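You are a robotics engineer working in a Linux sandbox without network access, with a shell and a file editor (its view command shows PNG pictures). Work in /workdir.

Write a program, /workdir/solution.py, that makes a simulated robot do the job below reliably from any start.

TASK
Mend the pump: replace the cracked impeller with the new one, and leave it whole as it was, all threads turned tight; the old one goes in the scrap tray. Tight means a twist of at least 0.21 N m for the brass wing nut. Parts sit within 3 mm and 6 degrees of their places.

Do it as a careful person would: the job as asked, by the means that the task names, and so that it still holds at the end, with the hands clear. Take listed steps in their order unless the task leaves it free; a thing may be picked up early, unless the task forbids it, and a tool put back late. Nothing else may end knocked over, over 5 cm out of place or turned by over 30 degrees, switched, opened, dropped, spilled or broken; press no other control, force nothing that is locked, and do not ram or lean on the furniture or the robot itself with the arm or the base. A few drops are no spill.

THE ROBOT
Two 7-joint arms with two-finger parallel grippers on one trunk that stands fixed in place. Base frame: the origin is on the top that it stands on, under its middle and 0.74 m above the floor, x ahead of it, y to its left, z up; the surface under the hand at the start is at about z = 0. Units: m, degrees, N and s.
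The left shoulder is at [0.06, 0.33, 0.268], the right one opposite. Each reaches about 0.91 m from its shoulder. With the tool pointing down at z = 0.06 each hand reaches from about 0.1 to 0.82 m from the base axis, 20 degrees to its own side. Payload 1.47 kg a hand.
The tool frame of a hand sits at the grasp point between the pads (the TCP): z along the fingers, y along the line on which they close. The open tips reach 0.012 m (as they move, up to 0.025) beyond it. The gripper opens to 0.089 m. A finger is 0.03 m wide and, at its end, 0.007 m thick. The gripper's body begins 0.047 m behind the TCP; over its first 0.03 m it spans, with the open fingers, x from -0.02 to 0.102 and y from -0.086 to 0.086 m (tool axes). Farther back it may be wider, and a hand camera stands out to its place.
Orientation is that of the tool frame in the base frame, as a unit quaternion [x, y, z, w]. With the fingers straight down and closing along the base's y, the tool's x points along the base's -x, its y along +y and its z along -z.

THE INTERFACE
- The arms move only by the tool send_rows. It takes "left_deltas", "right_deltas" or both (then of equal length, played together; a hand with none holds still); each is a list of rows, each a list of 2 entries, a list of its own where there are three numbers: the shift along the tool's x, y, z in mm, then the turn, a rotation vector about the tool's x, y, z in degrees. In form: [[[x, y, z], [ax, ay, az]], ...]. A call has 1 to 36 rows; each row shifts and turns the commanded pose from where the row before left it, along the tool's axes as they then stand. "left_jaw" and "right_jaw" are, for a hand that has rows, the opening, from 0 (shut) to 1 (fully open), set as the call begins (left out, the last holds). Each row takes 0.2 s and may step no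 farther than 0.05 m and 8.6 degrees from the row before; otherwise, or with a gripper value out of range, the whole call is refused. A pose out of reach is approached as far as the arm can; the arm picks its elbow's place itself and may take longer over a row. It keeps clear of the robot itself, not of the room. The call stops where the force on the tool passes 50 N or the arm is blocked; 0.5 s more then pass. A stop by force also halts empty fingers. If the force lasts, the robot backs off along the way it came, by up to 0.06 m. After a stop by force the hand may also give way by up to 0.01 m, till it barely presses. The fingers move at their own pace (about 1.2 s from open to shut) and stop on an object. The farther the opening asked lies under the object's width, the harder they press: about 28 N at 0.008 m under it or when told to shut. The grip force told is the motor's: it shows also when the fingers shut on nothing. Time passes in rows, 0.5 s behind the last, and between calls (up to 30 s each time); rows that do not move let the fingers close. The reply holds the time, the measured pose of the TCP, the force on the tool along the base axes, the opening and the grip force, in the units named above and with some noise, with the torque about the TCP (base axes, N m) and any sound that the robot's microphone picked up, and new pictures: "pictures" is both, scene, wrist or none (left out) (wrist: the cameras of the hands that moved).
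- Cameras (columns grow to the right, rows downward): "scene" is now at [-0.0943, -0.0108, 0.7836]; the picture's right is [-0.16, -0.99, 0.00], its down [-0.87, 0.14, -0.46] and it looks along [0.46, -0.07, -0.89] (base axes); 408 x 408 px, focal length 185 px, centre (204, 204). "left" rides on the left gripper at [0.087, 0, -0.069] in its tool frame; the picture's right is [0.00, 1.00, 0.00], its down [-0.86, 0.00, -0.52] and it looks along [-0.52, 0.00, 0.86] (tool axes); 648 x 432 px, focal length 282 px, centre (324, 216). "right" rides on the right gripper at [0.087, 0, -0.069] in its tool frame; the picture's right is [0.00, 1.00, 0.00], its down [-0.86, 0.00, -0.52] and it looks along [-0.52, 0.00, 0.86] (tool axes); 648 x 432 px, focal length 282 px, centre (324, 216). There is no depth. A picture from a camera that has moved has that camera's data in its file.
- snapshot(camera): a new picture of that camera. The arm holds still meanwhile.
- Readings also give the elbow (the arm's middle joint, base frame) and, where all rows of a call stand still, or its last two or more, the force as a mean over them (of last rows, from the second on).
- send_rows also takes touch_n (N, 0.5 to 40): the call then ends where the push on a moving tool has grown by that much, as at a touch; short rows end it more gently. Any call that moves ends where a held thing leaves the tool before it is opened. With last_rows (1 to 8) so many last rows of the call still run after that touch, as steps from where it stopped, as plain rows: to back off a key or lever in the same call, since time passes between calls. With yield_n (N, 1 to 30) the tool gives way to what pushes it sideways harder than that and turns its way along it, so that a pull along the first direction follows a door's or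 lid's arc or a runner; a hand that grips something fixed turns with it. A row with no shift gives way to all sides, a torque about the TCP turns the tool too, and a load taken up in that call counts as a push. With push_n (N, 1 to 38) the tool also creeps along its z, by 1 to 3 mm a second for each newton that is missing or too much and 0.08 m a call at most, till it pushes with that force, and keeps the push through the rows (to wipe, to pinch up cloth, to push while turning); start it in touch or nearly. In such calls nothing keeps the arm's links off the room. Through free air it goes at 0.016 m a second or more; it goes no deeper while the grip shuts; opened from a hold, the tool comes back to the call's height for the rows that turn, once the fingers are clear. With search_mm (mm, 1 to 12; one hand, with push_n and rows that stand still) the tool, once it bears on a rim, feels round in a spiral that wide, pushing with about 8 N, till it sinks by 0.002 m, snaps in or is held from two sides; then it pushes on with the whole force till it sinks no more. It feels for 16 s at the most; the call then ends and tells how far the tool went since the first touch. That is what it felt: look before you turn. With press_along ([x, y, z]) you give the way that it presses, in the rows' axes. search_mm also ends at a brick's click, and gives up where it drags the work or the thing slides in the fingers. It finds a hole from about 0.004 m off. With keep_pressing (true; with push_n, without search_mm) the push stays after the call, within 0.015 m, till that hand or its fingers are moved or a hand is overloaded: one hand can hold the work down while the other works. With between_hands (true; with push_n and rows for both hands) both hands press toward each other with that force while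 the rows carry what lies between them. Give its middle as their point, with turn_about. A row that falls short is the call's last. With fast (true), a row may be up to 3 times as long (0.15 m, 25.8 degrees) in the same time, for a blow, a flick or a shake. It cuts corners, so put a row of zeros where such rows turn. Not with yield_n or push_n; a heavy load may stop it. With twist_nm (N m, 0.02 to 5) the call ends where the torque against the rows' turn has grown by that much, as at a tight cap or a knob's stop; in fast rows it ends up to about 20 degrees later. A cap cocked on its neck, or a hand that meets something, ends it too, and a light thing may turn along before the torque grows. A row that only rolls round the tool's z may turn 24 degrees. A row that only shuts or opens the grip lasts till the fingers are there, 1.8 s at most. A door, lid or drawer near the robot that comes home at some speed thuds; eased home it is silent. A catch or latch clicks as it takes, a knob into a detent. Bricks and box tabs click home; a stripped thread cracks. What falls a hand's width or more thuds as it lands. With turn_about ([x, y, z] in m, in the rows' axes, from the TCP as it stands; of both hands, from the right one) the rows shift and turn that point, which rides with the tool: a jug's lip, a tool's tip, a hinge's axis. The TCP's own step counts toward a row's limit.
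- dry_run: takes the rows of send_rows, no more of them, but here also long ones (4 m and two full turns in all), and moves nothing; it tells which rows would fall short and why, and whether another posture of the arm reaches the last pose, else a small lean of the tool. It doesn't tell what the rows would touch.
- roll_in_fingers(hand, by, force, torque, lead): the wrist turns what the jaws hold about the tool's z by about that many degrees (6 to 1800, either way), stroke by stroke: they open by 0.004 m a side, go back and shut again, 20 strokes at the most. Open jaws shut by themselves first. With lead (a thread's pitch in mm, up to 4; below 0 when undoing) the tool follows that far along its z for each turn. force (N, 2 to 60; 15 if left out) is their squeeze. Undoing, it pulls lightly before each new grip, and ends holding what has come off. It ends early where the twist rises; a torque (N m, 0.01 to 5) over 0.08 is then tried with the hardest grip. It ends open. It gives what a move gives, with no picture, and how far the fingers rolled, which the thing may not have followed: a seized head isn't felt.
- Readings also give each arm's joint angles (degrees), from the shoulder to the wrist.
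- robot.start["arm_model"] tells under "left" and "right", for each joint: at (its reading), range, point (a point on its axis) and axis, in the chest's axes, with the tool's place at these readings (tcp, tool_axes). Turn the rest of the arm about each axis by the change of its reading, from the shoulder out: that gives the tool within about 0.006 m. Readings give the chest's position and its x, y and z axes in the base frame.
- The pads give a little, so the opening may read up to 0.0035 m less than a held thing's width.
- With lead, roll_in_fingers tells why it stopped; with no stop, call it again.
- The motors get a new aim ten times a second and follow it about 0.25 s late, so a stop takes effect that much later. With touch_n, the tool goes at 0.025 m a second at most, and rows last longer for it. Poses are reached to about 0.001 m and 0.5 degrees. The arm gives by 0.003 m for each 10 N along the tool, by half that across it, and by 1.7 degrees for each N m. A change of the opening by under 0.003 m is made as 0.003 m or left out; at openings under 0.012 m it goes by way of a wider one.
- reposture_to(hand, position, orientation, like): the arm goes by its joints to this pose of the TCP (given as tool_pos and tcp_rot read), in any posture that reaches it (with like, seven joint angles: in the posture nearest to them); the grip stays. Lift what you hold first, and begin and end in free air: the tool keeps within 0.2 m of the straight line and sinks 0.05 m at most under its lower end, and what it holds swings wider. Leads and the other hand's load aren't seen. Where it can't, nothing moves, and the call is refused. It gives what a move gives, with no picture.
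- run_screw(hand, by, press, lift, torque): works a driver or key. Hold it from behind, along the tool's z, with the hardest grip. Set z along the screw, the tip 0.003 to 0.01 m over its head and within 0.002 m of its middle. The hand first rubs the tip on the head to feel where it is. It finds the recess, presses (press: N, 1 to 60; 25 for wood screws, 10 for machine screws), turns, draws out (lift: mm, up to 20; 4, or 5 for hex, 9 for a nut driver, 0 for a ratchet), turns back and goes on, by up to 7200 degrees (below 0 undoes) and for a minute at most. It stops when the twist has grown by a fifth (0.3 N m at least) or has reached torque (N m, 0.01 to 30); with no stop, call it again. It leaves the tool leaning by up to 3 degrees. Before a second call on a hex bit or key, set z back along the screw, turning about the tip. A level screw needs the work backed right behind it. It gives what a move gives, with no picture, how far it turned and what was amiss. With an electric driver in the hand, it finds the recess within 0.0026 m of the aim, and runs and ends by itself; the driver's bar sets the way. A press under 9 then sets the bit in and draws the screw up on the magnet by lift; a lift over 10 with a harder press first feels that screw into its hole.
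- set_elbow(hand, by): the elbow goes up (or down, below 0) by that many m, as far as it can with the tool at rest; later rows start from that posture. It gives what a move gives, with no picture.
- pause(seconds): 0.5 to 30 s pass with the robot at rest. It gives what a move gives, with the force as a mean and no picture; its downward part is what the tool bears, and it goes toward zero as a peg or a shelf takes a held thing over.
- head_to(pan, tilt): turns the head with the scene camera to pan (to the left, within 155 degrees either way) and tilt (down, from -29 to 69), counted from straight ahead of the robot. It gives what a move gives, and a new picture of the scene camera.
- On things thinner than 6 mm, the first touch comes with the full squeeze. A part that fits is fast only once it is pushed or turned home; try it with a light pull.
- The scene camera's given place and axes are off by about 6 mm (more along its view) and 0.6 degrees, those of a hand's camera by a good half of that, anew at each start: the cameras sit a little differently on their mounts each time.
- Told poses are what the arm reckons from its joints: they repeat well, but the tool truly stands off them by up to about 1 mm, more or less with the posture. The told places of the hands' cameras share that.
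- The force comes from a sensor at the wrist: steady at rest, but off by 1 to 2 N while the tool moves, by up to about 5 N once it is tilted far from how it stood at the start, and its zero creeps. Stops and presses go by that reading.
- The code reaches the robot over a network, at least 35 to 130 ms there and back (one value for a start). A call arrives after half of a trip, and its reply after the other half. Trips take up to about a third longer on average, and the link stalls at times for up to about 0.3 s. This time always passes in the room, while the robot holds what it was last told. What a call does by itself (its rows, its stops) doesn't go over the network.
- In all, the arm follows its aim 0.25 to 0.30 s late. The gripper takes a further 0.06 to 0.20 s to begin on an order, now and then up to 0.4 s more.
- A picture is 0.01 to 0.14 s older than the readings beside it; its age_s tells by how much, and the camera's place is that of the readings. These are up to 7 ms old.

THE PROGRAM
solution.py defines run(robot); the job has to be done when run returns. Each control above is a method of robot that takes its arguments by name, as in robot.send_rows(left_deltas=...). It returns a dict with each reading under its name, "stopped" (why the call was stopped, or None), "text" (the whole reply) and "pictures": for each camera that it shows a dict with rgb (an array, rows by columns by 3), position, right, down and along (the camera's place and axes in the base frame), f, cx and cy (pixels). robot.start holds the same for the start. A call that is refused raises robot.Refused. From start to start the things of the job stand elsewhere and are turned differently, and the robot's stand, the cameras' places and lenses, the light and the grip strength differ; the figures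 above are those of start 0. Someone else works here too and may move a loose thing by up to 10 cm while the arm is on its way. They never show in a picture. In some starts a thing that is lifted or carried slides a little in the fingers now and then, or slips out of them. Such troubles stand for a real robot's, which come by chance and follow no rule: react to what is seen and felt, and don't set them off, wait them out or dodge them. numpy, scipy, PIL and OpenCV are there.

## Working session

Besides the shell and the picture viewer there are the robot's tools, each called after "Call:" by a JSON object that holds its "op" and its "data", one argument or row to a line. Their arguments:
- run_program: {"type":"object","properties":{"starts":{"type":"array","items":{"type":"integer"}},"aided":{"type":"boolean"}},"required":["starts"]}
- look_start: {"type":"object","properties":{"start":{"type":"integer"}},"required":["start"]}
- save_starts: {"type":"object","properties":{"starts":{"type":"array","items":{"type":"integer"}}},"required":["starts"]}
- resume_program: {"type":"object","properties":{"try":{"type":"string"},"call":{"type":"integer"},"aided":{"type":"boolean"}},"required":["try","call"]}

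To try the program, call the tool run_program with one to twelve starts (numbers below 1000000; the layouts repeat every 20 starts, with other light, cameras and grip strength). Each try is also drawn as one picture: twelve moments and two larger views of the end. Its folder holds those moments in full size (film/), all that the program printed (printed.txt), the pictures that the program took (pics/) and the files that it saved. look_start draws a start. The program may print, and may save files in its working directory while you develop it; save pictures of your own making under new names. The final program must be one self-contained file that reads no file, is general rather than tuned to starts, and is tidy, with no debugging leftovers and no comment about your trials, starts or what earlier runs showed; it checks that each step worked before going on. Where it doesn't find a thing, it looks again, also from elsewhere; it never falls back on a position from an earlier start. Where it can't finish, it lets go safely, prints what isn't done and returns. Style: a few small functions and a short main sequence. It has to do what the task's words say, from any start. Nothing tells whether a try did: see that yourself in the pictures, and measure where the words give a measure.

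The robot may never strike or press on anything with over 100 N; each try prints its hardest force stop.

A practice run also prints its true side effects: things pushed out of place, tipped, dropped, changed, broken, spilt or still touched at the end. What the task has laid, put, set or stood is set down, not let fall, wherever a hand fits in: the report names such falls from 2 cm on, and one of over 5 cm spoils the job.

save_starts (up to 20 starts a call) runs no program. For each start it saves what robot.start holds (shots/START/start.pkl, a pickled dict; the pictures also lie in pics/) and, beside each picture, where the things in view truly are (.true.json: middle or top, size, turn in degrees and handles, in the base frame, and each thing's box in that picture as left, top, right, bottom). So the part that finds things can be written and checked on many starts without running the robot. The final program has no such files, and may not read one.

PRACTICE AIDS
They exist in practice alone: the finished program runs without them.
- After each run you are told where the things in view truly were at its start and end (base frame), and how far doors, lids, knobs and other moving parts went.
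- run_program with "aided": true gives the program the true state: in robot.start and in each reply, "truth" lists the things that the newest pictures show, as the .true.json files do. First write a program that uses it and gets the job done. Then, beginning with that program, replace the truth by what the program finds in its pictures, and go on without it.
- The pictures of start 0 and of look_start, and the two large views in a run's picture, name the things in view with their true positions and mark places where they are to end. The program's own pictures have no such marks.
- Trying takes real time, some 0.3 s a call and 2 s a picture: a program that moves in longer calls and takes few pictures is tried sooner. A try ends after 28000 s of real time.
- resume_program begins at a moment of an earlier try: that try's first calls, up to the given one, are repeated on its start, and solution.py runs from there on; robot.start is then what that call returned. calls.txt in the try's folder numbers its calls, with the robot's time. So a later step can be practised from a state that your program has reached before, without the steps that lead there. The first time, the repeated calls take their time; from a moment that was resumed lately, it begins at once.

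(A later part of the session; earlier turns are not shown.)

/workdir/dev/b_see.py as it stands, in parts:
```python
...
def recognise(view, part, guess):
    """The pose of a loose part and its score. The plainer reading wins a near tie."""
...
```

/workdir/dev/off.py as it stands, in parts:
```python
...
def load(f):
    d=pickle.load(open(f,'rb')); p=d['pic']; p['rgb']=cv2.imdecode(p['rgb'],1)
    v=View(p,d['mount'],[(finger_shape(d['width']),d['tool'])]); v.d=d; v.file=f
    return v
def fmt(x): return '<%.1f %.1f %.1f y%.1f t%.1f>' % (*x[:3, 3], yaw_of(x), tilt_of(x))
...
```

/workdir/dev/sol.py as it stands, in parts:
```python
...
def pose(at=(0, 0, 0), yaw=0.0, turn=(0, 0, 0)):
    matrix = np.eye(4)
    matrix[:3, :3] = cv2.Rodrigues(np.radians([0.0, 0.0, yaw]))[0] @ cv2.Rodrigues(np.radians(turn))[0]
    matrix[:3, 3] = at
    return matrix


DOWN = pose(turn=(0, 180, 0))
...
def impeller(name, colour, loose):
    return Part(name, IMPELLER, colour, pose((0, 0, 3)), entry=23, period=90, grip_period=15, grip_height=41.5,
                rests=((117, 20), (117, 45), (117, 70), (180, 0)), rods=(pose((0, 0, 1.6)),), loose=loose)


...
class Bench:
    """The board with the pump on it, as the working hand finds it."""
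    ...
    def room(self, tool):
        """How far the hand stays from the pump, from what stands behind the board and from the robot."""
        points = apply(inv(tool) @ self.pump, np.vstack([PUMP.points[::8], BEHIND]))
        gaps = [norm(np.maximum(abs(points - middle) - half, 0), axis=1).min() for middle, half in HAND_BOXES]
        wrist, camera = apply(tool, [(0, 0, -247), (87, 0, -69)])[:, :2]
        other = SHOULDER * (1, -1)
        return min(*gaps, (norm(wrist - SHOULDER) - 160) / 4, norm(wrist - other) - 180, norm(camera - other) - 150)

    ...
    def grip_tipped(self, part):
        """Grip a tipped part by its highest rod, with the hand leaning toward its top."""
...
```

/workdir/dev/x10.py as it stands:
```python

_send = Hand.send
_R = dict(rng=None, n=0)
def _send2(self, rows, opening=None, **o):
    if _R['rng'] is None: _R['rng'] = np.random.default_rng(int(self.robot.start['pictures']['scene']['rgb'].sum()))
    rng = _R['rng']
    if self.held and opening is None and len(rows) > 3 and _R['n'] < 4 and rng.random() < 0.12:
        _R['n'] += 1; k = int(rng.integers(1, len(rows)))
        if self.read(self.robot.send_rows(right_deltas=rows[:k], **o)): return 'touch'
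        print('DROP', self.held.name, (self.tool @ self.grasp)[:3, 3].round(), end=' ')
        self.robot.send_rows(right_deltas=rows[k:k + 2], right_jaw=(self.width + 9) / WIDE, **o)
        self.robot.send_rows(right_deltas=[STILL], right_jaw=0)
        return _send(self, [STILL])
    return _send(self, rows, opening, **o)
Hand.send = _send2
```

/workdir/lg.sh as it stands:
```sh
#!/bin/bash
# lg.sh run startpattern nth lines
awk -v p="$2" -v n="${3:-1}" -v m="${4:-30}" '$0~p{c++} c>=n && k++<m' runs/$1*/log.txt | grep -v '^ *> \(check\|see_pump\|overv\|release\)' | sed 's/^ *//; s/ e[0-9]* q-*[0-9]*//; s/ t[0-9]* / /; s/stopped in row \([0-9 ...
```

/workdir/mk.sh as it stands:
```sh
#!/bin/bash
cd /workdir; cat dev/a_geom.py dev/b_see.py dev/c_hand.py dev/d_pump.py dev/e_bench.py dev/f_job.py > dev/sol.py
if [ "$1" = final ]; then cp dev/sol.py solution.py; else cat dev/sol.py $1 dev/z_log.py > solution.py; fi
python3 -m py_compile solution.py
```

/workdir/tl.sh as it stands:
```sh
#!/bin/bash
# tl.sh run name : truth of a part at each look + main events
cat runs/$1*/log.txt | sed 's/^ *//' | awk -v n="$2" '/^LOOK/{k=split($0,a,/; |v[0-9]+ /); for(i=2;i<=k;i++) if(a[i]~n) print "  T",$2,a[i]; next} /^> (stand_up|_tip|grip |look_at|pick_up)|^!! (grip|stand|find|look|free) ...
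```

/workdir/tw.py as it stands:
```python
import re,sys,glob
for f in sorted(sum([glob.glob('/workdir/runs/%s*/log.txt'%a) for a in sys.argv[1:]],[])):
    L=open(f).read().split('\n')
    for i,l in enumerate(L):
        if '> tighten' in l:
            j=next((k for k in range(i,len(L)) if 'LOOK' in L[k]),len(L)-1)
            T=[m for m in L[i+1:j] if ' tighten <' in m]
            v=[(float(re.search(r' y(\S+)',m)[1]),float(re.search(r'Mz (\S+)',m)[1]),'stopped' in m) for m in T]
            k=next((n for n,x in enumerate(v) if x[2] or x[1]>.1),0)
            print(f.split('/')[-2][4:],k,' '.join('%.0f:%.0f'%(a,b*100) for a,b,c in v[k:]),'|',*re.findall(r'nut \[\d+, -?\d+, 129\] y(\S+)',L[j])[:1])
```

```bash
cd /workdir; for s in 91 92 97; do echo "== $s"; n=$(grep -n 'fingers missed' runs/044_start$s/log.txt | head -1 | cut -d: -f1); sed -n "$((n-22)),$((n+1))p" runs/044_start$s/log.txt | sed 's/^ *//; s/ e[0-9]* q-*[0-9]*//' | cut -c1-150; done
```

```text
== 91
> slip_on #391 . wing nut 6
> pick_up #391 . wing nut
> find #391 . wing nut
> look_at #391 . wing nut <389.1 5.5 9.0 y-13.6 t0.0>
> cramped #391 . wing nut <389.1 5.5 9.0 y-13.6 t0.0>
dry every row is in reach
= cramped False
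dry every row is in reach
#394 t610 move <388.9 5.4 177.6 y-13.8 t0.2> F -0.4 0.2 0.2 Mz -0.01 w59.9 g0
#395 t613 feel <388.8 5.8 110.5 y-13.8 t0.2> F -0.3 0.6 0.1 Mz -0.01 w59.9 g0
LOOK v0396 
= locate ['NUT'] 12 <389.1 5.5 9.0 y-13.6 t0.0> -> (<389.7 5.9 9.0 y-15.8 t0.0>, 0.81)
> cramped #396 . wing nut <389.7 5.9 9.0 y-15.8 t0.0>
dry every row is in reach
= cramped False
> grip #397 . wing nut
dry every row is in reach
#399 t614 move <390.0 5.5 110.8 y-15.6 t0.3> F -0.4 0.1 0.4 Mz 0.0 w31.1 g0
#400 t617 feel <389.9 5.3 62.5 y-16.1 t0.2> F -0.4 0.4 0.1 Mz 0.0 w31.1 g0
#401 t619 feel <388.6 6.1 37.5 y-15.6 t0.3> F -0.4 0.2 0.3 Mz 0.0 w31.1 g0
#402 t620 shift <389.8 6.0 37.7 y-15.6 t0.3> F -0.5 0.5 0.4 Mz 0.0 w31.1 g0
#403 t622 jaws <389.8 6.0 37.6 y-15.6 t0.3> F -0.6 0.4 0.3 Mz 0.0 w0.0 g21
!! grip Trouble('the fingers missed the wing nut')
!! pick_up Trouble('the fingers missed the wing nut')
== 92
= on_pump False
> slip_on #380 . wing nut 6
> pick_up #380 . wing nut
> find #380 . wing nut
> look_at #380 . wing nut <301.0 253.2 9.0 y-14.1 t0.0>
> cramped #380 . wing nut <301.0 253.2 9.0 y-14.1 t0.0>
dry every row is in reach
= cramped False
dry every row is in reach
#383 t618 move <301.0 253.4 176.7 y-14.3 t0.1> F -0.5 -0.2 -0.6 Mz 0.0 w59.9 g0
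#384 t622 feel <301.2 253.5 109.8 y-14.3 t0.1> F -0.6 0.0 0.0 Mz 0.0 w59.9 g0
LOOK v0385 
= locate ['NUT'] 12 <302.5 252.9 9.0 y-14.1 t0.0> -> (<301.7 253.3 9.0 y-15.6 t0.0>, 0.81)
> cramped #385 . wing nut <301.7 253.3 9.0 y-15.6 t0.0>
dry every row is in reach
= cramped False
> grip #386 . wing nut
dry every row is in reach
#388 t623 move <302.0 253.2 110.0 y-15.3 t0.3> F -0.9 0.0 0.1 Mz 0.0 w31.1 g0
#389 t626 feel <301.5 253.1 63.0 y-15.7 t0.1> F -0.4 -0.1 -0.1 Mz 0.0 w31.1 g0
#390 t628 feel <302.0 253.2 37.3 y-15.7 t0.1> F -0.1 -0.3 0.1 Mz 0.01 w31.1 g0
#391 t629 jaws <302.0 253.2 37.3 y-15.7 t0.1> F -0.2 -0.2 0.1 Mz 0.0 w0.0 g21
!! grip Trouble('the fingers missed the wing nut')
!! pick_up Trouble('the fingers missed the wing nut')
== 97
= on_pump False
> slip_on #380 . wing nut 6
> pick_up #380 . wing nut
> find #380 . wing nut
> look_at #380 . wing nut <208.4 -107.8 9.0 y-13.3 t0.0>
> cramped #380 . wing nut <208.4 -107.8 9.0 y-13.3 t0.0>
dry every row is in reach
= cramped False
dry every row is in reach
#383 t632 move <208.4 -106.9 176.7 y-13.4 t0.4> F 0.4 -0.5 0.4 Mz -0.01 w59.9 g0
#384 t635 feel <207.6 -107.9 109.5 y-13.6 t0.4> F 0.0 -0.4 0.4 Mz 0.0 w59.9 g0
LOOK v0385 
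= locate ['NUT'] 12 <209.8 -108.1 9.0 y-13.3 t0.0> -> (<209.0 -108.0 9.0 y-13.9 t0.0>, 0.82)
> cramped #385 . wing nut <209.0 -108.0 9.0 y-13.9 t0.0>
dry every row is in reach
= cramped False
> grip #386 . wing nut
dry every row is in reach
#388 t637 move <209.3 -108.2 109.9 y-13.6 t0.3> F 0.2 -0.8 0.3 Mz -0.01 w31.3 g0
#389 t640 feel <208.6 -108.7 63.2 y-14.0 t0.3> F 0.4 -0.3 0.1 Mz 0.0 w31.3 g0
#390 t642 feel <208.9 -107.6 37.4 y-14.0 t0.4> F 0.2 -0.2 0.3 Mz 0.0 w31.3 g0
#391 t644 jaws <208.8 -107.7 37.3 y-14.0 t0.4> F 0.1 -0.2 0.5 Mz 0.0 w0.0 g22
!! grip Trouble('the fingers missed the wing nut')
!! pick_up Trouble('the fingers missed the wing nut')
```

```bash
cd /workdir && python3 tw.py 044 | cut -c1-200; grep -l 'missed the wing' runs/02[3-7]*/printed.txt
```

```text
start87 12 -24:-15 -26:3 -29:16 -32:17 -35:14 -38:22 -41:22 -44:26 -47:34 -50:40 -52:39 |
start87 12 -20:-12 -22:16 -25:17 -28:17 -31:20 -34:23 -37:20 -40:27 -43:32 -46:39 -49:39 |
start88 12 -24:-19 -27:4 -30:5 -33:14 -36:13 -39:14 -42:29 -45:26 -47:33 -50:33 -53:36 -56:52 |
start88 12 -26:-21 -28:4 -32:1 -34:14 -37:9 -40:13 -43:28 -46:43 -49:43 |
start89 12 -5:-4 -8:4 -11:3 -14:5 -17:8 -20:12 -23:15 -26:18 -29:19 -32:16 -35:17 -38:24 -41:30 -43:31 -46:37 -49:39 -52:53 |
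start89 12 -18:-17 -21:8 -23:14 -26:22 -30:17 -32:23 -35:22 -38:26 -41:32 -44:35 -47:43 -50:44 |
start90 12 -23:-10 -26:16 -29:21 -32:21 -35:26 -38:25 -40:30 -44:37 -46:38 -49:43 -52:40 -55:51 |
start90 12 -18:-5 -21:9 -24:15 -27:23 -30:21 -33:30 -36:31 -39:33 -42:45 -45:42 -48:44 |
start91 12 -24:-14 -27:15 -30:15 -33:12 -36:26 -38:25 -42:32 -44:42 -47:33 -50:39 |
start91 12 -28:-22 -30:3 -33:9 -36:12 -39:20 -42:16 -45:38 -48:37 -50:46 |
start92 12 -28:-13 -31:3 -34:12 -37:21 -40:19 -43:30 -46:31 -48:35 -51:41 -54:48 |
start92 11 -179:-11 -182:5 -185:7 -188:10 -191:8 -194:15 -196:11 -200:14 -202:17 -205:20 -208:23 -212:22 -214:30 -217:27 -220:41 -223:40 -226:42 |
start93 12 -24:-16 -27:1 -30:8 -33:14 -35:16 -39:21 -42:23 -44:36 -48:36 -50:35 -53:39 -56:49 |
start93 12 -14:-15 -17:10 -20:11 -23:19 -26:17 -29:19 -32:19 -35:26 -38:24 -41:33 -44:31 -46:47 |
start94 12 -26:-20 -29:5 -32:8 -35:12 -37:14 -40:19 -43:24 -46:36 -49:37 -52:44 |
start94 12 -21:-15 -23:16 -26:17 -29:18 -32:19 -35:25 -38:25 -41:31 -44:30 -47:33 -50:45 -52:45 |
start95 12 -26:-17 -28:2 -32:8 -34:14 -37:18 -40:20 -43:24 -46:29 -49:39 -52:39 -54:49 |
start95 11 -180:11 -183:6 -186:1 -189:10 -192:11 -195:17 -198:13 -201:15 -204:17 -207:15 -210:20 -213:25 -216:27 -219:35 -222:30 -224:36 -227:39 -230:44 |
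start96 12 -20:-15 -22:17 -25:16 -28:14 -31:24 -34:26 -37:26 -40:33 -43:32 -45:38 -48:48 |
start96 12 -28:-17 -31:6 -34:8 -37:6 -40:11 -43:22 -46:17 -48:27 -51:49 -54:47 |
start97 12 -30:-19 -32:8 -35:14 -38:13 -41:15 -44:35 -47:42 -50:42 |
start97 12 -28:-17 -31:5 -34:8 -37:11 -40:16 -43:17 -46:28 -48:25 -51:39 -54:45 -57:45 |
start98 12 -22:-17 -25:7 -28:16 -30:18 -34:21 -36:23 -39:31 -42:26 -45:32 -48:31 -51:33 -54:43 -57:52 |
start98 12 -30:-10 -32:12 -35:15 -38:15 -41:28 -44:41 -47:37 -50:50 |
runs/027_start84/printed.txt
```

```bash
cd /workdir && for s in 91 92 97; do echo "== $s"; n=$(grep -n 'fingers missed' runs/044_start$s/log.txt | head -1 | cut -d: -f1); sed -n "$((n)),$((n+140))p" runs/044_start$s/log.txt | grep "NUT\|LOOK\|> grip\|> look_at\|> tighten" | sed 's/^ *//' | head -14 | cut -c1-150; done; cat lk.py
```

```text
== 91
LOOK v0411 
> look_at #411 . wing nut <389.7 5.9 9.0 y-15.8 t0.0>
LOOK v0416 
LOOK v0419 
= locate ['NUT'] 12 <301.8 252.3 8.9 y-15.0 t0.0> -> (<300.5 252.6 8.9 y-15.3 t0.0>, 0.74)
= locate ['NUT'] 12 <296.8 -22.9 9.0 y-0.0 t0.0> -> (<297.0 -22.1 9.0 y-0.8 t0.0>, 0.77)
> look_at #419 . wing nut <297.0 -22.1 9.0 y-0.8 t0.0>
LOOK v0424 
= locate ['NUT'] 12 <298.5 -22.1 9.0 y-0.8 t0.0> -> (<297.9 -22.2 9.0 y-0.8 t0.0>, 0.80)
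> grip #425 . wing nut
LOOK v0435 
= locate ['NUT'] 12 <345.4 81.6 142.4 y-15.2 t0.3> -> (<345.4 81.3 143.4 y-0.3 t0.3>, 0.67)
= locate ['NUT'] 3 <345.4 81.6 142.4 y-15.2 t0.3> -> (<346.4 81.4 142.4 y-0.4 t0.3>, 0.71)
LOOK v0451 
== 92
LOOK v0399 
> look_at #399 . wing nut <301.7 253.3 9.0 y-15.6 t0.0>
LOOK v0404 
LOOK v0407 
= locate ['NUT'] 12 <389.0 256.6 9.0 y-30.1 t0.0> -> (<388.5 255.1 9.0 y-29.7 t0.0>, 0.77)
= locate ['NUT'] 12 <394.6 1.8 9.0 y14.9 t0.0> -> (<392.5 1.1 9.0 y-14.1 t0.0>, 0.85)
> look_at #407 . wing nut <392.5 1.1 9.0 y-14.1 t0.0>
LOOK v0412 
= locate ['NUT'] 12 <394.3 2.0 9.0 y-14.1 t0.0> -> (<394.2 1.4 9.0 y-15.3 t0.0>, 0.79)
> grip #413 . wing nut
LOOK v0422 
= locate ['NUT'] 12 <345.8 82.6 142.1 y-15.3 t0.1> -> (<345.8 82.6 142.8 y1.3 t0.1>, 0.71)
= locate ['NUT'] 3 <345.8 82.6 142.1 y-15.3 t0.1> -> (<346.7 82.6 142.1 y1.4 t0.1>, 0.72)
LOOK v0441 
== 97
LOOK v0399 
> look_at #399 . wing nut <209.0 -108.0 9.0 y-13.9 t0.0>
LOOK v0404 
LOOK v0407 
= locate ['NUT'] 12 <240.9 -149.9 9.0 y-15.2 t0.0> -> (<239.3 -148.6 9.0 y-16.0 t0.0>, 0.79)
= locate ['NUT'] 12 <192.7 -57.3 9.0 y-0.2 t0.0> -> (<193.2 -56.2 9.0 y-2.8 t0.0>, 0.82)
> look_at #407 . wing nut <193.2 -56.2 9.0 y-2.8 t0.0>
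LOOK v0412 
= locate ['NUT'] 12 <194.7 -56.2 9.0 y-2.8 t0.0> -> (<194.1 -56.0 9.0 y-3.8 t0.0>, 0.82)
> grip #413 . wing nut
LOOK v0422 
= locate ['NUT'] 12 <296.5 -66.8 142.1 y-15.2 t0.2> -> (<296.5 -66.7 142.6 y1.3 t0.2>, 0.67)
= locate ['NUT'] 3 <296.5 -66.8 142.1 y-15.2 t0.2> -> (<297.2 -66.7 142.1 y1.0 t0.2>, 0.71)
LOOK v0441 
import sys; sys.path.insert(0,'/workdir/dev')
from off import *
sc=float(sys.argv[2])
mont([cv2.resize(load(f).rgb.astype(np.uint8),None,fx=sc,fy=sc,interpolation=cv2.INTER_AREA) for f in sys.argv[3:]],int(sys.argv[1]))
```

View /workdir/runs/044_start87/film.png

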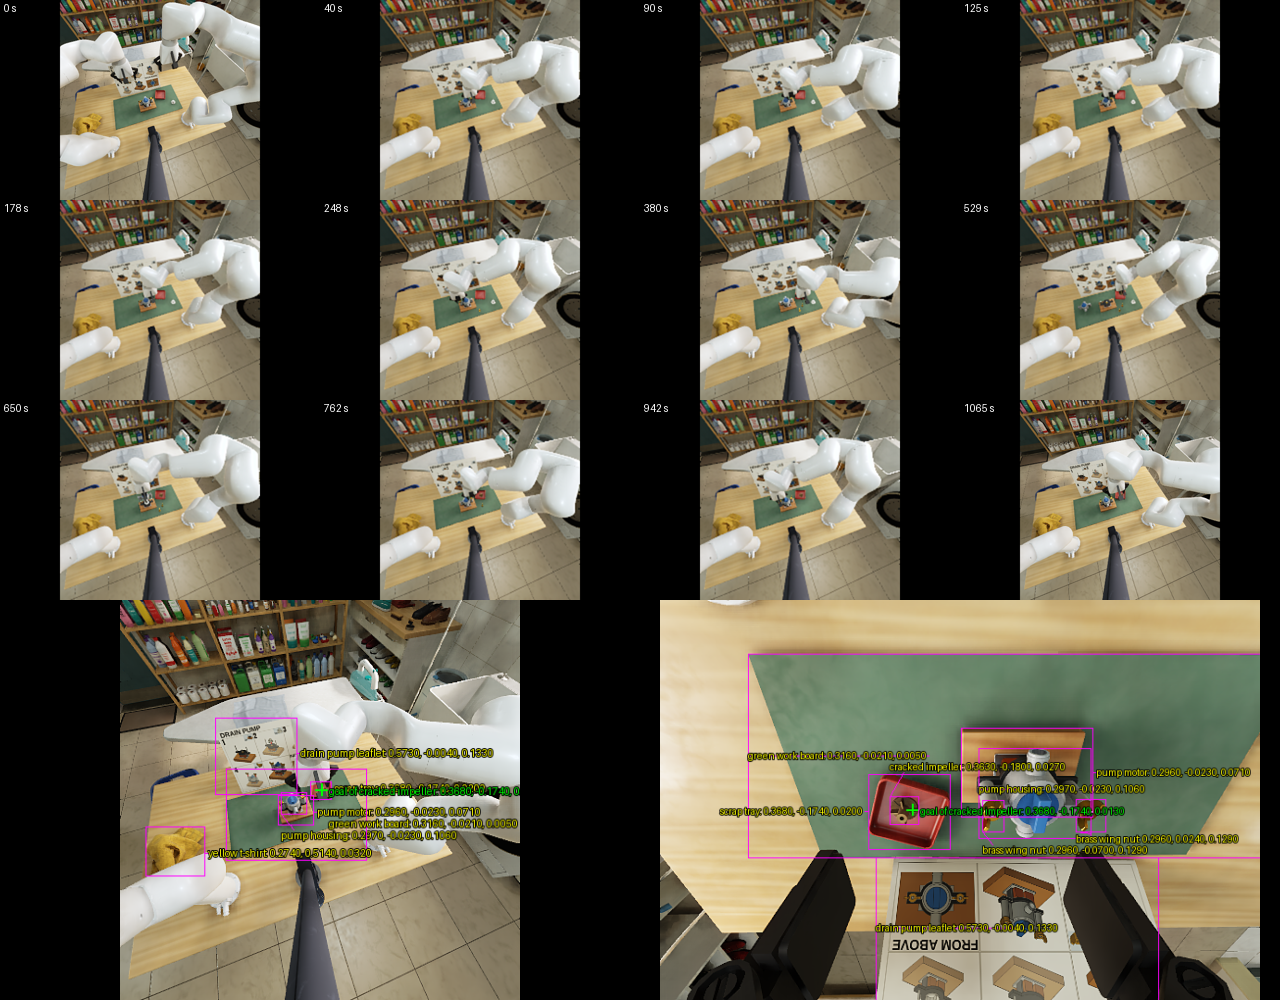

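```bash
cd /workdir && rm -rf dev_044 && cp -r dev dev_044 && for s in 87 92; do echo "== $s"; grep -n -B3 -m8 "^ *!! .*slipped" runs/044_start$s/log.txt | grep -v '^--' | sed 's/^[0-9]*[-:] *//; s/ e[0-9]* q-*[0-9]*//' | cut -c1-170; done; ./mk.sh dev/x10.py
```

```text
== 87
#219 t368 move <295.1 25.2 180.5 y-0.1 t0.2> F 0.2 0.1 0.0 Mz 0.01 w16.3 g28
#220 t370 move <247.7 -152.3 180.8 y-0.1 t0.2> F -0.1 0.6 0.0 Mz 0.01 w16.3 g27
#221 t376 feel <247.9 -153.1 71.8 y-0.1 t0.3> F 0.4 0.5 -0.2 Mz 0.01 w0.0 g15 stopped in row 22 (right hand): the held thing left the tool; the commanded pose is now the 
!! set_down Trouble('the wing nut slipped out of the fingers')
!! remove_nut Trouble('the wing nut slipped out of the fingers')
#250 t420 move <294.6 -22.1 225.1 y0.5 t0.3> F 0.3 -0.2 -0.7 Mz 0.01 w11.8 g28
#251 t422 move <347.4 182.9 223.2 y0.5 t0.3> F -0.1 0.2 -0.5 Mz 0.02 w11.8 g27
#252 t427 feel <346.6 182.2 123.3 y0.6 t0.3> F 0.0 0.0 -0.1 Mz 0.01 w0.0 g22 stopped in row 20 (right hand): the held thing left the tool; the commanded pose is now the m
!! set_down Trouble('the housing slipped out of the fingers')
!! remove_housing Trouble('the housing slipped out of the fingers')
#380 t607 feel <348.4 181.0 81.2 y0.3 t0.4> F -0.2 0.1 -0.3 Mz 0.0 w25.5 g0
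#381 t608 jaws <348.4 181.0 81.1 y0.3 t0.4> F -0.1 0.3 -0.3 Mz 0.0 w11.8 g28
#382 t610 move <348.1 180.9 194.4 y0.3 t0.4> F 0.2 0.0 -0.5 Mz 0.0 w0.0 g23 stopped in row 5 (right hand): the held thing left the tool; the commanded pose is now the mea
!! slip_on Trouble('the housing slipped out of the fingers')
!! fit_housing Trouble('the housing slipped out of the fingers')
== 92
> set_down #199 . <389.0 5.9 9.0 y-0.1 t0.0>
#200 t358 move <344.7 176.6 180.3 y-0.1 t0.3> F -0.1 0.0 -0.2 Mz 0.0 w16.4 g28
#201 t360 move <389.7 6.0 181.0 y-0.1 t0.2> F -0.2 0.1 -0.1 Mz -0.01 w0.0 g18 heard: thud stopped in row 7 (right hand): the held thing left the tool; the commanded pose 
!! set_down Trouble('the wing nut slipped out of the fingers')
!! remove_nut Trouble('the wing nut slipped out of the fingers')
```

Call:
{"op": "run_program", "data": {
  "starts": [1,2,3,4,6,7,9,10],
  "aided": true
}}

```text
start 1: the program ran to its end; ended at 1024 s after 622 calls; force stops 0; side effects: none; picture: runs/045_start1/film.png
truly, at the start (base frame, m): new impeller middle [0.27, -0.192, 0.023], turned 105.0 degrees; pump housing middle [0.345, 0.08, 0.106], turned -90.0 degrees; brass wing nut middle [0.345, 0.127, 0.129], turned -90.0 degrees; brass wing nut middle [0.345, 0.033, 0.129], turned -90.0 degrees; scrap tray top [0.393, -0.114, 0.013], turned 171.0 degrees; pump motor middle [0.345, 0.08, 0.071], turned -90.0 degrees; scrap tray middle [0.393, -0.114, 0.02], turned 171.0 degrees; green work board middle [0.365, 0.08, 0.005], turned -90.0 degrees; drain pump leaflet middle [0.627, 0.101, 0.133], turned -90.0 degrees
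truly, at the end (base frame, m): new impeller middle [0.346, 0.081, 0.092], turned 91.0 degrees; pump housing middle [0.346, 0.082, 0.106], turned -90.0 degrees; brass wing nut middle [0.347, 0.128, 0.129], turned -23.0 degrees; brass wing nut middle [0.346, 0.034, 0.129], turned -27.0 degrees; cracked impeller middle [0.391, -0.112, 0.027], turned -89.0 degrees; scrap tray top [0.394, -0.114, 0.013], turned 171.0 degrees; pump motor middle [0.346, 0.081, 0.071], turned -90.0 degrees; green work board middle [0.366, 0.08, 0.005], turned -90.0 degrees; scrap tray middle [0.394, -0.114, 0.02], turned 171.0 degrees; yellow t-shirt middle [0.324, 0.614, 0.032], its own corners (two of the hem, then the upper outer ends) [[0.235, 0.606, 0.002], [0.309, 0.619, 0.001], [0.368, 0.516, 0.001], [0.265, 0.69, 0.001]], the middle of its top edge [0.411, 0.591, 0.002], 22% lying open; drain pump leaflet middle [0.627, 0.101, 0.133], turned -90.0 degrees
The pump is mended and the cracked impeller is in the scrap tray.

start 2: the program ran to its end; ended at 1146 s after 707 calls; force stops 0; side effects: none; picture: runs/045_start2/film.png
truly, at the start (base frame, m): new impeller middle [0.261, 0.09, 0.023], turned 4.0 degrees; pump housing middle [0.345, 0.03, 0.106], turned -90.0 degrees; brass wing nut middle [0.345, 0.077, 0.129], turned -90.0 degrees; brass wing nut middle [0.345, -0.017, 0.129], turned -90.0 degrees; scrap tray top [0.335, -0.256, 0.013], turned -167.0 degrees; pump motor middle [0.345, 0.03, 0.071], turned -90.0 degrees; green work board middle [0.365, 0.03, 0.005], turned -90.0 degrees; drain pump leaflet middle [0.621, 0.023, 0.133], turned -91.0 degrees; scrap tray middle [0.335, -0.256, 0.02], turned -167.0 degrees
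truly, at the end (base frame, m): new impeller middle [0.346, 0.03, 0.092], turned 1.0 degrees; pump housing middle [0.346, 0.03, 0.106], turned -91.0 degrees; brass wing nut middle [0.346, 0.077, 0.129], turned -23.0 degrees; brass wing nut middle [0.346, -0.017, 0.129], turned -28.0 degrees; cracked impeller middle [0.334, -0.252, 0.027], turned 0.0 degrees; scrap tray top [0.335, -0.256, 0.013], turned -167.0 degrees; pump motor middle [0.346, 0.03, 0.071], turned -90.0 degrees; green work board middle [0.366, 0.03, 0.005], turned -90.0 degrees; scrap tray middle [0.335, -0.256, 0.02], turned -167.0 degrees; yellow t-shirt middle [0.324, 0.564, 0.032], its own corners (two of the hem, then the upper outer ends) [[0.235, 0.556, 0.002], [0.309, 0.569, 0.001], [0.368, 0.466, 0.001], [0.265, 0.64, 0.001]], the middle of its top edge [0.411, 0.541, 0.002], 22% lying open; drain pump leaflet middle [0.621, 0.023, 0.133], turned -91.0 degrees
DROP cracked impeller [310. -19. 201.] Setback: the cracked impeller slipped out of the fingers
DROP new impeller [261.  90. 152.] Setback: the new impeller slipped out of the fingers
The pump is mended and the cracked impeller is in the scrap tray.

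start 3: the program ran to its end; ended at 1017 s after 654 calls; force stops 0; side effects: none; picture: runs/045_start3/film.png
truly, at the start (base frame, m): new impeller middle [0.224, -0.148, 0.023], turned -56.0 degrees; pump housing middle [0.295, 0.08, 0.106], turned -90.0 degrees; brass wing nut middle [0.295, 0.127, 0.129], turned -90.0 degrees; brass wing nut middle [0.295, 0.033, 0.129], turned -90.0 degrees; scrap tray top [0.344, -0.117, 0.013], turned 112.0 degrees; drain pump leaflet middle [0.574, 0.088, 0.133], turned -90.0 degrees; pump motor middle [0.295, 0.08, 0.071], turned -90.0 degrees; scrap tray middle [0.344, -0.117, 0.02], turned 112.0 degrees; green work board middle [0.315, 0.08, 0.005], turned -90.0 degrees
truly, at the end (base frame, m): pump housing middle [0.296, 0.082, 0.106], turned -90.0 degrees; brass wing nut middle [0.297, 0.128, 0.129], turned -31.0 degrees; brass wing nut middle [0.296, 0.034, 0.129], turned -25.0 degrees; cracked impeller middle [0.343, -0.114, 0.027], turned -90.0 degrees; scrap tray top [0.345, -0.116, 0.013], turned 112.0 degrees; pump motor middle [0.296, 0.081, 0.071], turned -91.0 degrees; green work board middle [0.316, 0.081, 0.005], turned -90.0 degrees; scrap tray middle [0.345, -0.116, 0.02], turned 112.0 degrees; yellow t-shirt middle [0.274, 0.614, 0.032], its own corners (two of the hem, then the upper outer ends) [[0.185, 0.606, 0.002], [0.259, 0.619, 0.001], [0.318, 0.516, 0.001], [0.215, 0.69, 0.001]], the middle of its top edge [0.361, 0.591, 0.002], 22% lying open; drain pump leaflet middle [0.574, 0.088, 0.133], turned -90.0 degrees
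DROP wing nut [296. 224. 110.] Setback: the wing nut slipped out of the fingers
DROP housing [296.  80. 114.] Setback: the housing slipped out of the fingers
DROP wing nut [297. 128. 152.] Setback: the wing nut slipped out of the fingers
The pump is mended and the cracked impeller is in the scrap tray.

start 4: the program ran to its end; ended at 2044 s after 1071 calls; force stops 0; side effects: none; picture: runs/045_start4/film.png
truly, at the start (base frame, m): new impeller middle [0.244, -0.108, 0.023], turned 168.0 degrees; pump housing middle [0.295, 0.13, 0.106], turned -90.0 degrees; brass wing nut middle [0.295, 0.177, 0.129], turned -90.0 degrees; brass wing nut middle [0.295, 0.083, 0.129], turned -90.0 degrees; scrap tray top [0.361, -0.045, 0.013], turned 122.0 degrees; scrap tray middle [0.361, -0.045, 0.02], turned 122.0 degrees; drain pump leaflet middle [0.57, 0.183, 0.133], turned -90.0 degrees; pump motor middle [0.295, 0.13, 0.071], turned -90.0 degrees; green work board middle [0.315, 0.13, 0.005], turned -90.0 degrees; yellow t-shirt middle [0.274, 0.664, 0.032], its own corners (two of the hem, then the upper outer ends) [[0.185, 0.656, 0.002], [0.259, 0.669, 0.001], [0.318, 0.566, 0.001], [0.215, 0.74, 0.001]], the middle of its top edge [0.361, 0.641, 0.002], 22% lying open
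truly, at the end (base frame, m): pump housing middle [0.297, 0.13, 0.106], turned -91.0 degrees; brass wing nut middle [0.297, 0.176, 0.129], turned -23.0 degrees; brass wing nut middle [0.296, 0.082, 0.129], turned -21.0 degrees; cracked impeller middle [0.358, -0.044, 0.027], turned -90.0 degrees; scrap tray top [0.362, -0.045, 0.013], turned 122.0 degrees; pump motor middle [0.296, 0.129, 0.071], turned -91.0 degrees; green work board middle [0.316, 0.13, 0.005], turned -90.0 degrees; scrap tray middle [0.362, -0.045, 0.02], turned 122.0 degrees; yellow t-shirt middle [0.274, 0.664, 0.032], its own corners (two of the hem, then the upper outer ends) [[0.185, 0.656, 0.002], [0.259, 0.669, 0.001], [0.318, 0.566, 0.001], [0.215, 0.74, 0.001]], the middle of its top edge [0.361, 0.641, 0.002], 22% lying open; drain pump leaflet middle [0.57, 0.183, 0.133], turned -90.0 degrees
DROP housing [295. 129. 135.] Setback: the housing slipped out of the fingers
DROP cracked impeller [284. 113. 169.] Setback: the cracked impeller slipped out of the fingers
DROP cracked impeller [298.   2. 193.] Setback: the cracked impeller slipped out of the fingers
Setback: the fingers missed the cracked impeller
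Setback: a place is out of reach
DROP new impeller [ 245. -108.   38.] Setback: the new impeller slipped out of the fingers
The pump is mended and the cracked impeller is in the scrap tray.

start 6: the program ran to its end; ended at 1322 s after 830 calls; force stops 0; side effects: pump impeller old was dropped, not set down; picture: runs/045_start6/film.png
truly, at the start (base frame, m): new impeller middle [0.184, -0.137, 0.023], turned -109.0 degrees; pump housing middle [0.295, 0.08, 0.106], turned -90.0 degrees; brass wing nut middle [0.295, 0.127, 0.129], turned -90.0 degrees; brass wing nut middle [0.295, 0.033, 0.129], turned -90.0 degrees; scrap tray top [0.361, -0.1, 0.013], turned 161.0 degrees; scrap tray middle [0.361, -0.1, 0.02], turned 161.0 degrees; pump motor middle [0.295, 0.08, 0.071], turned -90.0 degrees; drain pump leaflet middle [0.565, 0.08, 0.133], turned -90.0 degrees; green work board middle [0.315, 0.08, 0.005], turned -90.0 degrees
truly, at the end (base frame, m): pump housing middle [0.297, 0.081, 0.106], turned -89.0 degrees; brass wing nut middle [0.297, 0.128, 0.129], turned -23.0 degrees; brass wing nut middle [0.297, 0.034, 0.129], turned -26.0 degrees; cracked impeller middle [0.359, -0.098, 0.027], turned -89.0 degrees; scrap tray top [0.362, -0.1, 0.013], turned 161.0 degrees; pump motor middle [0.297, 0.081, 0.071], turned -90.0 degrees; green work board middle [0.316, 0.08, 0.005], turned -90.0 degrees; scrap tray middle [0.362, -0.1, 0.02], turned 161.0 degrees; yellow t-shirt middle [0.274, 0.614, 0.032], its own corners (two of the hem, then the upper outer ends) [[0.185, 0.606, 0.002], [0.259, 0.619, 0.001], [0.318, 0.516, 0.001], [0.215, 0.69, 0.001]], the middle of its top edge [0.361, 0.591, 0.002], 22% lying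 open; drain pump leaflet middle [0.565, 0.08, 0.133], turned -90.0 degrees
DROP cracked impeller [ 359. -100.  132.] Setback: the cracked impeller slipped out of the fingers
DROP new impeller [ 198. -113.  152.] Setback: the new impeller slipped out of the fingers
Setback: something is in the hand's way
Setback: something is in the hand's way
Setback: something is in the hand's way
DROP new impeller [414. 155. 153.] Setback: the new impeller slipped out of the fingers
Setback: the fingers missed the new impeller
The pump is mended and the cracked impeller is in the scrap tray.

start 7: the program ran to its end; ended at 1207 s after 714 calls; force stops 0; side effects: none; picture: runs/045_start7/film.png
truly, at the start (base frame, m): new impeller middle [0.252, -0.267, 0.023], turned -102.0 degrees; pump housing middle [0.295, -0.02, 0.106], turned -90.0 degrees; brass wing nut middle [0.295, 0.027, 0.129], turned -90.0 degrees; brass wing nut middle [0.295, -0.067, 0.129], turned -90.0 degrees; scrap tray top [0.367, -0.173, 0.013], turned 160.0 degrees; drain pump leaflet middle [0.573, -0.004, 0.133], turned -91.0 degrees; pump motor middle [0.295, -0.02, 0.071], turned -90.0 degrees; green work board middle [0.315, -0.02, 0.005], turned -90.0 degrees; scrap tray middle [0.367, -0.173, 0.02], turned 160.0 degrees
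truly, at the end (base frame, m): new impeller middle [0.296, -0.018, 0.092], turned 180.0 degrees; pump housing middle [0.296, -0.017, 0.106], turned -90.0 degrees; brass wing nut middle [0.296, 0.029, 0.129], turned -23.0 degrees; brass wing nut middle [0.296, -0.065, 0.129], turned -30.0 degrees; cracked impeller middle [0.364, -0.17, 0.027], turned -10.0 degrees; scrap tray top [0.368, -0.172, 0.013], turned 160.0 degrees; pump motor middle [0.296, -0.018, 0.071], turned -90.0 degrees; green work board middle [0.316, -0.019, 0.005], turned -90.0 degrees; scrap tray middle [0.368, -0.172, 0.02], turned 160.0 degrees; yellow t-shirt middle [0.274, 0.514, 0.032], its own corners (two of the hem, then the upper outer ends) [[0.185, 0.506, 0.002], [0.259, 0.519, 0.001], [0.318, 0.416, 0.001], [0.215, 0.59, 0.001]], the middle of its top edge [0.361, 0.491, 0.002], 22% lying open; drain pump leaflet middle [0.573, -0.004, 0.133], turned -91.0 degrees
DROP wing nut [ 243. -146.  131.] Setback: the wing nut slipped out of the fingers
DROP cracked impeller [260. -66. 201.] Setback: the cracked impeller slipped out of the fingers
DROP wing nut [ 208. -106.   95.] Setback: the wing nut slipped out of the fingers
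The pump is mended and the cracked impeller is in the scrap tray.

start 9: the program ran to its end; ended at 1202 s after 727 calls; force stops 0; side effects: none; picture: runs/045_start9/film.png
truly, at the start (base frame, m): new impeller middle [0.236, -0.061, 0.023], turned 70.0 degrees; pump housing middle [0.345, 0.13, 0.106], turned -90.0 degrees; brass wing nut middle [0.345, 0.177, 0.129], turned -90.0 degrees; brass wing nut middle [0.345, 0.083, 0.129], turned -90.0 degrees; scrap tray top [0.382, -0.043, 0.013], turned -127.0 degrees; scrap tray middle [0.382, -0.043, 0.02], turned -127.0 degrees; pump motor middle [0.345, 0.13, 0.071], turned -90.0 degrees; green work board middle [0.365, 0.13, 0.005], turned -90.0 degrees; drain pump leaflet middle [0.615, 0.13, 0.133], turned -90.0 degrees
truly, at the end (base frame, m): new impeller middle [0.347, 0.13, 0.092], turned 90.0 degrees; pump housing middle [0.348, 0.131, 0.106], turned -90.0 degrees; brass wing nut middle [0.347, 0.177, 0.129], turned -24.0 degrees; brass wing nut middle [0.347, 0.083, 0.129], turned -27.0 degrees; cracked impeller middle [0.382, -0.042, 0.027], turned -89.0 degrees; scrap tray top [0.383, -0.043, 0.013], turned -128.0 degrees; pump motor middle [0.347, 0.13, 0.071], turned -90.0 degrees; scrap tray middle [0.383, -0.043, 0.02], turned -128.0 degrees; green work board middle [0.366, 0.13, 0.005], turned -90.0 degrees; drain pump leaflet middle [0.615, 0.13, 0.133], turned -90.0 degrees; yellow t-shirt middle [0.324, 0.664, 0.032], its own corners (two of the hem, then the upper outer ends) [[0.235, 0.656, 0.002], [0.309, 0.669, 0.001], [0.368, 0.566, 0.001], [0.265, 0.74, 0.001]], the middle of its top edge [0.411, 0.641, 0.002], 22% lying open
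DROP housing [331. 106. 152.] Setback: the housing slipped out of the fingers
DROP new impeller [332. 106. 152.] Setback: the new impeller slipped out of the fingers
DROP new impeller [291.  11. 123.] Setback: the new impeller slipped out of the fingers
DROP new impeller [294.  14.  24.] Setback: the new impeller slipped out of the fingers
The pump is mended and the cracked impeller is in the scrap tray.

start 10: the program ran to its end; ended at 1993 s after 711 calls; force stops 0; side effects: pump impeller old was dropped, not set down; picture: runs/045_start10/film.png
truly, at the start (base frame, m): new impeller middle [0.281, -0.054, 0.023], turned -61.0 degrees; pump housing middle [0.345, 0.13, 0.106], turned -90.0 degrees; brass wing nut middle [0.345, 0.177, 0.129], turned -90.0 degrees; brass wing nut middle [0.345, 0.083, 0.129], turned -90.0 degrees; scrap tray top [0.42, -0.095, 0.013], turned -90.0 degrees; scrap tray middle [0.42, -0.095, 0.02], turned -90.0 degrees; pump motor middle [0.345, 0.13, 0.071], turned -90.0 degrees; green work board middle [0.365, 0.13, 0.005], turned -90.0 degrees; drain pump leaflet middle [0.615, 0.13, 0.133], turned -90.0 degrees
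truly, at the end (base frame, m): new impeller middle [0.281, -0.054, 0.023], turned -61.0 degrees; pump housing middle [0.475, 0.048, 0.043], turned -113.0 degrees; brass wing nut middle [0.301, 0.254, 0.02], turned -15.0 degrees; brass wing nut middle [0.258, 0.036, 0.02], turned -14.0 degrees; cracked impeller middle [0.336, -0.009, 0.022], turned 160.0 degrees; scrap tray top [0.42, -0.096, 0.013], turned -90.0 degrees; pump motor middle [0.346, 0.129, 0.071], turned -90.0 degrees; green work board middle [0.365, 0.13, 0.005], turned -90.0 degrees; scrap tray middle [0.42, -0.096, 0.02], turned -90.0 degrees; drain pump leaflet middle [0.616, 0.13, 0.133], turned -90.0 degrees; yellow t-shirt middle [0.324, 0.664, 0.032], its own corners (two of the hem, then the upper outer ends) [[0.235, 0.656, 0.002], [0.309, 0.669, 0.001], [0.368, 0.566, 0.001], [0.265, 0.74, 0.001]], the middle of its top edge [0.411, 0.641, 0.002], 22% lying open
DROP housing [384.  87. 152.] Setback: the housing slipped out of the fingers
Setback: the housing is not to be seen
Setback: the housing is not to be seen
Setback: the housing is not to be seen
Setback: the housing is not to be seen
DROP cracked impeller [367. -41. 182.] Setback: the cracked impeller slipped out of the fingers
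Setback: something is in the hand's way
Setback: something is in the hand's way
Setback: something is in the hand's way
Setback: something is in the hand's way
Setback: something is in the hand's way
Setback: something is in the hand's way
Setback: something is in the hand's way
Setback: something is in the hand's way
Not done: put the cracked impeller in the tray; fit the new impeller; put the housing back; tighten the right wing nut; tighten the left wing nut; take the hand clear
```

```bash
cd /workdir && ./tl.sh 045_start10 cracked | tail -42; echo; ./tl.sh 045_start6 'new imp' | sed -n 8,50p
```

```text
> stand_up #580 . cracked impeller
> grip #583 . cracked impeller . 34
#587 feel <336.4 -2.4 70.4 y-83.7 t31.7> F 0.4 0.0 1.3 w54.0 g0 STOP3 force
!! grip Trouble("something is in the hand's way")
!! grip_tipped Trouble("something is in the hand's way")
!! stand_up Trouble("something is in the hand's way")
> look_at #597 . cracked impeller <336.7 -21.6 28.8 y68.1 t119.9>
> pick_up #605 . cracked impeller
> look_at #607 . cracked impeller <336.8 -21.5 28.7 y69.1 t119.7>
> stand_up #612 . cracked impeller
> grip #615 . cracked impeller . 34
#618 feel <337.4 -3.4 75.2 y-84.6 t34.3> F 0.5 0.0 1.3 w54.0 g0 STOP22 force
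!! grip Trouble("something is in the hand's way")
!! grip_tipped Trouble("something is in the hand's way")
!! stand_up Trouble("something is in the hand's way")
> look_at #628 . cracked impeller <336.7 -21.6 28.7 y69.3 t119.6>
> pick_up #636 . cracked impeller
> look_at #638 . cracked impeller <336.9 -21.6 28.8 y68.5 t119.8>
> stand_up #643 . cracked impeller
> grip #646 . cracked impeller . 34
#650 feel <336.9 -3.9 69.1 y-83.3 t31.3> F 0.5 0.0 0.7 w54.0 g0 STOP4 force
!! grip Trouble("something is in the hand's way")
!! grip_tipped Trouble("something is in the hand's way")
!! stand_up Trouble("something is in the hand's way")
> look_at #660 . cracked impeller <336.8 -21.4 28.7 y68.6 t119.6>
> pick_up #668 . cracked impeller
> look_at #670 . cracked impeller <336.9 -21.8 28.8 y69.2 t120.1>
> stand_up #675 . cracked impeller
> grip #678 . cracked impeller . 34
#681 feel <336.3 -4.7 74.0 y-84.4 t33.7> F 0.8 -0.3 1.0 w54.0 g0 STOP22 force
!! grip Trouble("something is in the hand's way")
!! grip_tipped Trouble("something is in the hand's way")
!! stand_up Trouble("something is in the hand's way")
> look_at #689 . cracked impeller <337.6 -21.2 29.5 y69.8 t119.3>
> pick_up #697 . cracked impeller
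> look_at #697 . cracked impeller <337.7 -21.2 28.4 y69.2 t119.3>
> stand_up #702 . cracked impeller
> grip #705 . cracked impeller . 34
#709 feel <337.5 -4.1 70.3 y-84.3 t31.7> F 0.7 0.0 1.4 w54.0 g0 STOP4 force
!! grip Trouble("something is in the hand's way")
!! grip_tipped Trouble("something is in the hand's way")
!! stand_up Trouble("something is in the hand's way")

> look_at #233 . housing <239.1 -72.4 9.0 y0.1 t0.0>
> grip #255 . cracked impeller
> look_at #297 . cracked impeller <359.8 -100.5 9.0 y-0.0 t0.0>
> pick_up #306 . new impeller
> look_at #308 . new impeller <183.9 -137.8 9.0 y-18.6 t0.0>
> grip #314 . new impeller
  T v0331 new impeller [202, -105, 23] y-109 t0
> pick_up #338 . new impeller
> look_at #338 . new impeller <222.2 -65.0 9.0 y-18.7 t0.0>
> look_at #347 . new impeller <201.7 -105.7 9.0 y-18.2 t0.0>
> grip #353 . new impeller
#357 feel <202.0 -104.2 77.3 y-3.3 t0.4> F -1.1 -1.1 1.6 w28.5 g0 STOP3 force
!! grip Trouble("something is in the hand's way")
> pick_up #365 . new impeller
> look_at #367 . new impeller <201.7 -105.7 9.0 y-18.7 t0.0>
> grip #376 . new impeller .
#380 feel <202.0 -105.2 77.2 y-93.6 t0.2> F -1.2 -0.6 1.7 w29.3 g0 STOP2 force
!! grip Trouble("something is in the hand's way")
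> pick_up #388 . new impeller
> look_at #388 . new impeller <202.3 -105.8 9.0 y-18.8 t0.0>
> grip #394 . new impeller
#398 feel <202.0 -104.9 75.0 y-3.7 t0.5> F -0.4 0.0 0.2 w28.8 g0 STOP2 force
!! grip Trouble("something is in the hand's way")
> pick_up #406 . new impeller
> look_at #408 . new impeller <201.6 -105.9 9.0 y-18.7 t0.0>
> grip #417 . new impeller .
  T v0435 new impeller [415, 155, 23] y-12 t0
> pick_up #435 . new impeller
> look_at #437 . new impeller <224.4 -66.0 32.0 y-195.6 t117.7>
> look_at #442 . new impeller <249.5 -52.6 32.2 y14.5 t119.1>
> look_at #451 . new impeller <414.0 154.0 9.0 y-14.2 t0.0>
> grip #460 . new impeller .
!! grip Trouble('the fingers missed the new impeller')
  T v0473 new impeller [414, 102, 23] y-7 t0
> pick_up #473 . new impeller
> look_at #475 . new impeller <261.6 -102.4 28.0 y-245.9 t115.2>
> look_at #480 . new impeller <254.7 -83.2 31.5 y-124.7 t114.9>
> look_at #487 . new impeller <413.7 101.0 9.0 y-8.5 t0.0>
> grip #496 . new impeller .
  T v0506 new impeller [369, 252, 58] y90 t0
#507 feel <369.4 251.7 50.1 y-30.0 t0.3> F -0.6 -0.1 0.8 w14.7 g28 STOP15 force
  T v0512 new impeller [369, 252, 23] y90 t0
> look_at #512 . new impeller <368.2 251.3 9.0 y0.0 t0.0>
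```

```bash
cd /workdir && ./lg.sh 045_start10 '> stand_up' 2 22 170; cat > t42.py <<'EOF'
import sys; sys.path.insert(0,'/workdir/dev')
from off import *
fs=sorted(glob.glob('runs/045_start10/v*.pkl'))
d=pickle.load(open(fs[-3],'rb'))
b=Bench.__new__(Bench); b.pump=d['pump']; b.heading=0
p=impeller('c','brown',1)
v=load([f for f in fs if pickle.load(open(f,'rb'))['by']=='look_at'][-1])
pl,s=recognise(v,p,pose((336,-9,9))); print(fmt(pl),s); p.place=pl
def g(part,tools,lean):
    for t in tools: print(fmt(t@DOWN), t[:3,2].round(2), 'room %.1f'%b.room(t), '%.1f'%b.room(t@pose((0,0,-25))))
b.grip=g; b.grip_tipped(p)
print(fs[-6:])
EOF
./mk.sh; python3 t42.py; python3 lk.py 2 1 $(ls runs/045_start10/v*.pkl | tail -3 | head -2)
```

```text
> stand_up #521 . cracked impeller
> free_places #521 . cracked impeller
#522 move <335.2 -11.9 177.3 y-66.2 t0.2> F 0.1 0.1 1.7 Mz -0.01 w59.9 g0
#523 move <285.9 48.9 275.3 y0.0 t0.4> F 0.2 0.1 1.7 Mz -0.01 w88.8 g0
LOOK v0524 
= free_places (<469.5 181.0 9.0 y0.2 t0.0>)
> grip_tipped #524 . cracked impeller
> grip #524 . cracked impeller . 34
dry every row is in reach
#526 move <335.4 -5.9 176.4 y-84.2 t34.2> F 0.1 -0.1 1.4 Mz -0.02 w54.0 g0
#527 feel <336.6 -4.1 74.1 y-83.9 t33.7> F 0.1 0.1 1.4 Mz -0.02 w54.0 g0 STOP22 force
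!! grip Trouble("something is in the hand's way")
!! grip_tipped Trouble("something is in the hand's way")
!! stand_up Trouble("something is in the hand's way")
!! pick_up Trouble("something is in the hand's way")
!! scrap_impeller Trouble("something is in the hand's way")
> recover #527 .
> free_hand #527 .
#528 jaws <336.7 -4.0 74.1 y-83.9 t33.7> F 0.1 0.2 1.4 Mz -0.01 w68.1 g0
#529 feel <334.5 15.4 103.0 y-83.9 t33.7> F 0.1 0.0 1.1 Mz -0.02 w68.1 g0
#530 move <334.2 14.7 177.1 y-83.9 t33.7> F 0.3 0.0 1.3 Mz -0.04 w68.1 g0
<338.0 -21.2 28.6 y69.2 t119.3> 0.8110881242902063
<338.9 -30.8 46.8 y-264.5 t0.0> [-0.  0. -1.] room 62.2 62.3
<338.9 -30.8 46.8 y-84.5 t0.0> [ 0. -0. -1.] room 0.0 2.2
<338.3 -24.7 49.2 y-264.5 t17.0> [ 0.03 -0.29 -0.96] room 31.8 31.8
<338.3 -24.7 49.2 y-84.5 t17.0> [ 0.03 -0.29 -0.96] room 0.0 0.0
<337.7 -18.3 49.7 y-264.5 t34.0> [ 0.05 -0.56 -0.83] room 0.0 0.0
<337.7 -18.3 49.7 y-84.5 t34.0> [ 0.05 -0.56 -0.83] room 0.0 0.0
['runs/045_start10/v0678.pkl', 'runs/045_start10/v0689.pkl', 'runs/045_start10/v0694.pkl', 'runs/045_start10/v0697.pkl', 'runs/045_start10/v0702.pkl', 'runs/045_start10/v0705.pkl']
```

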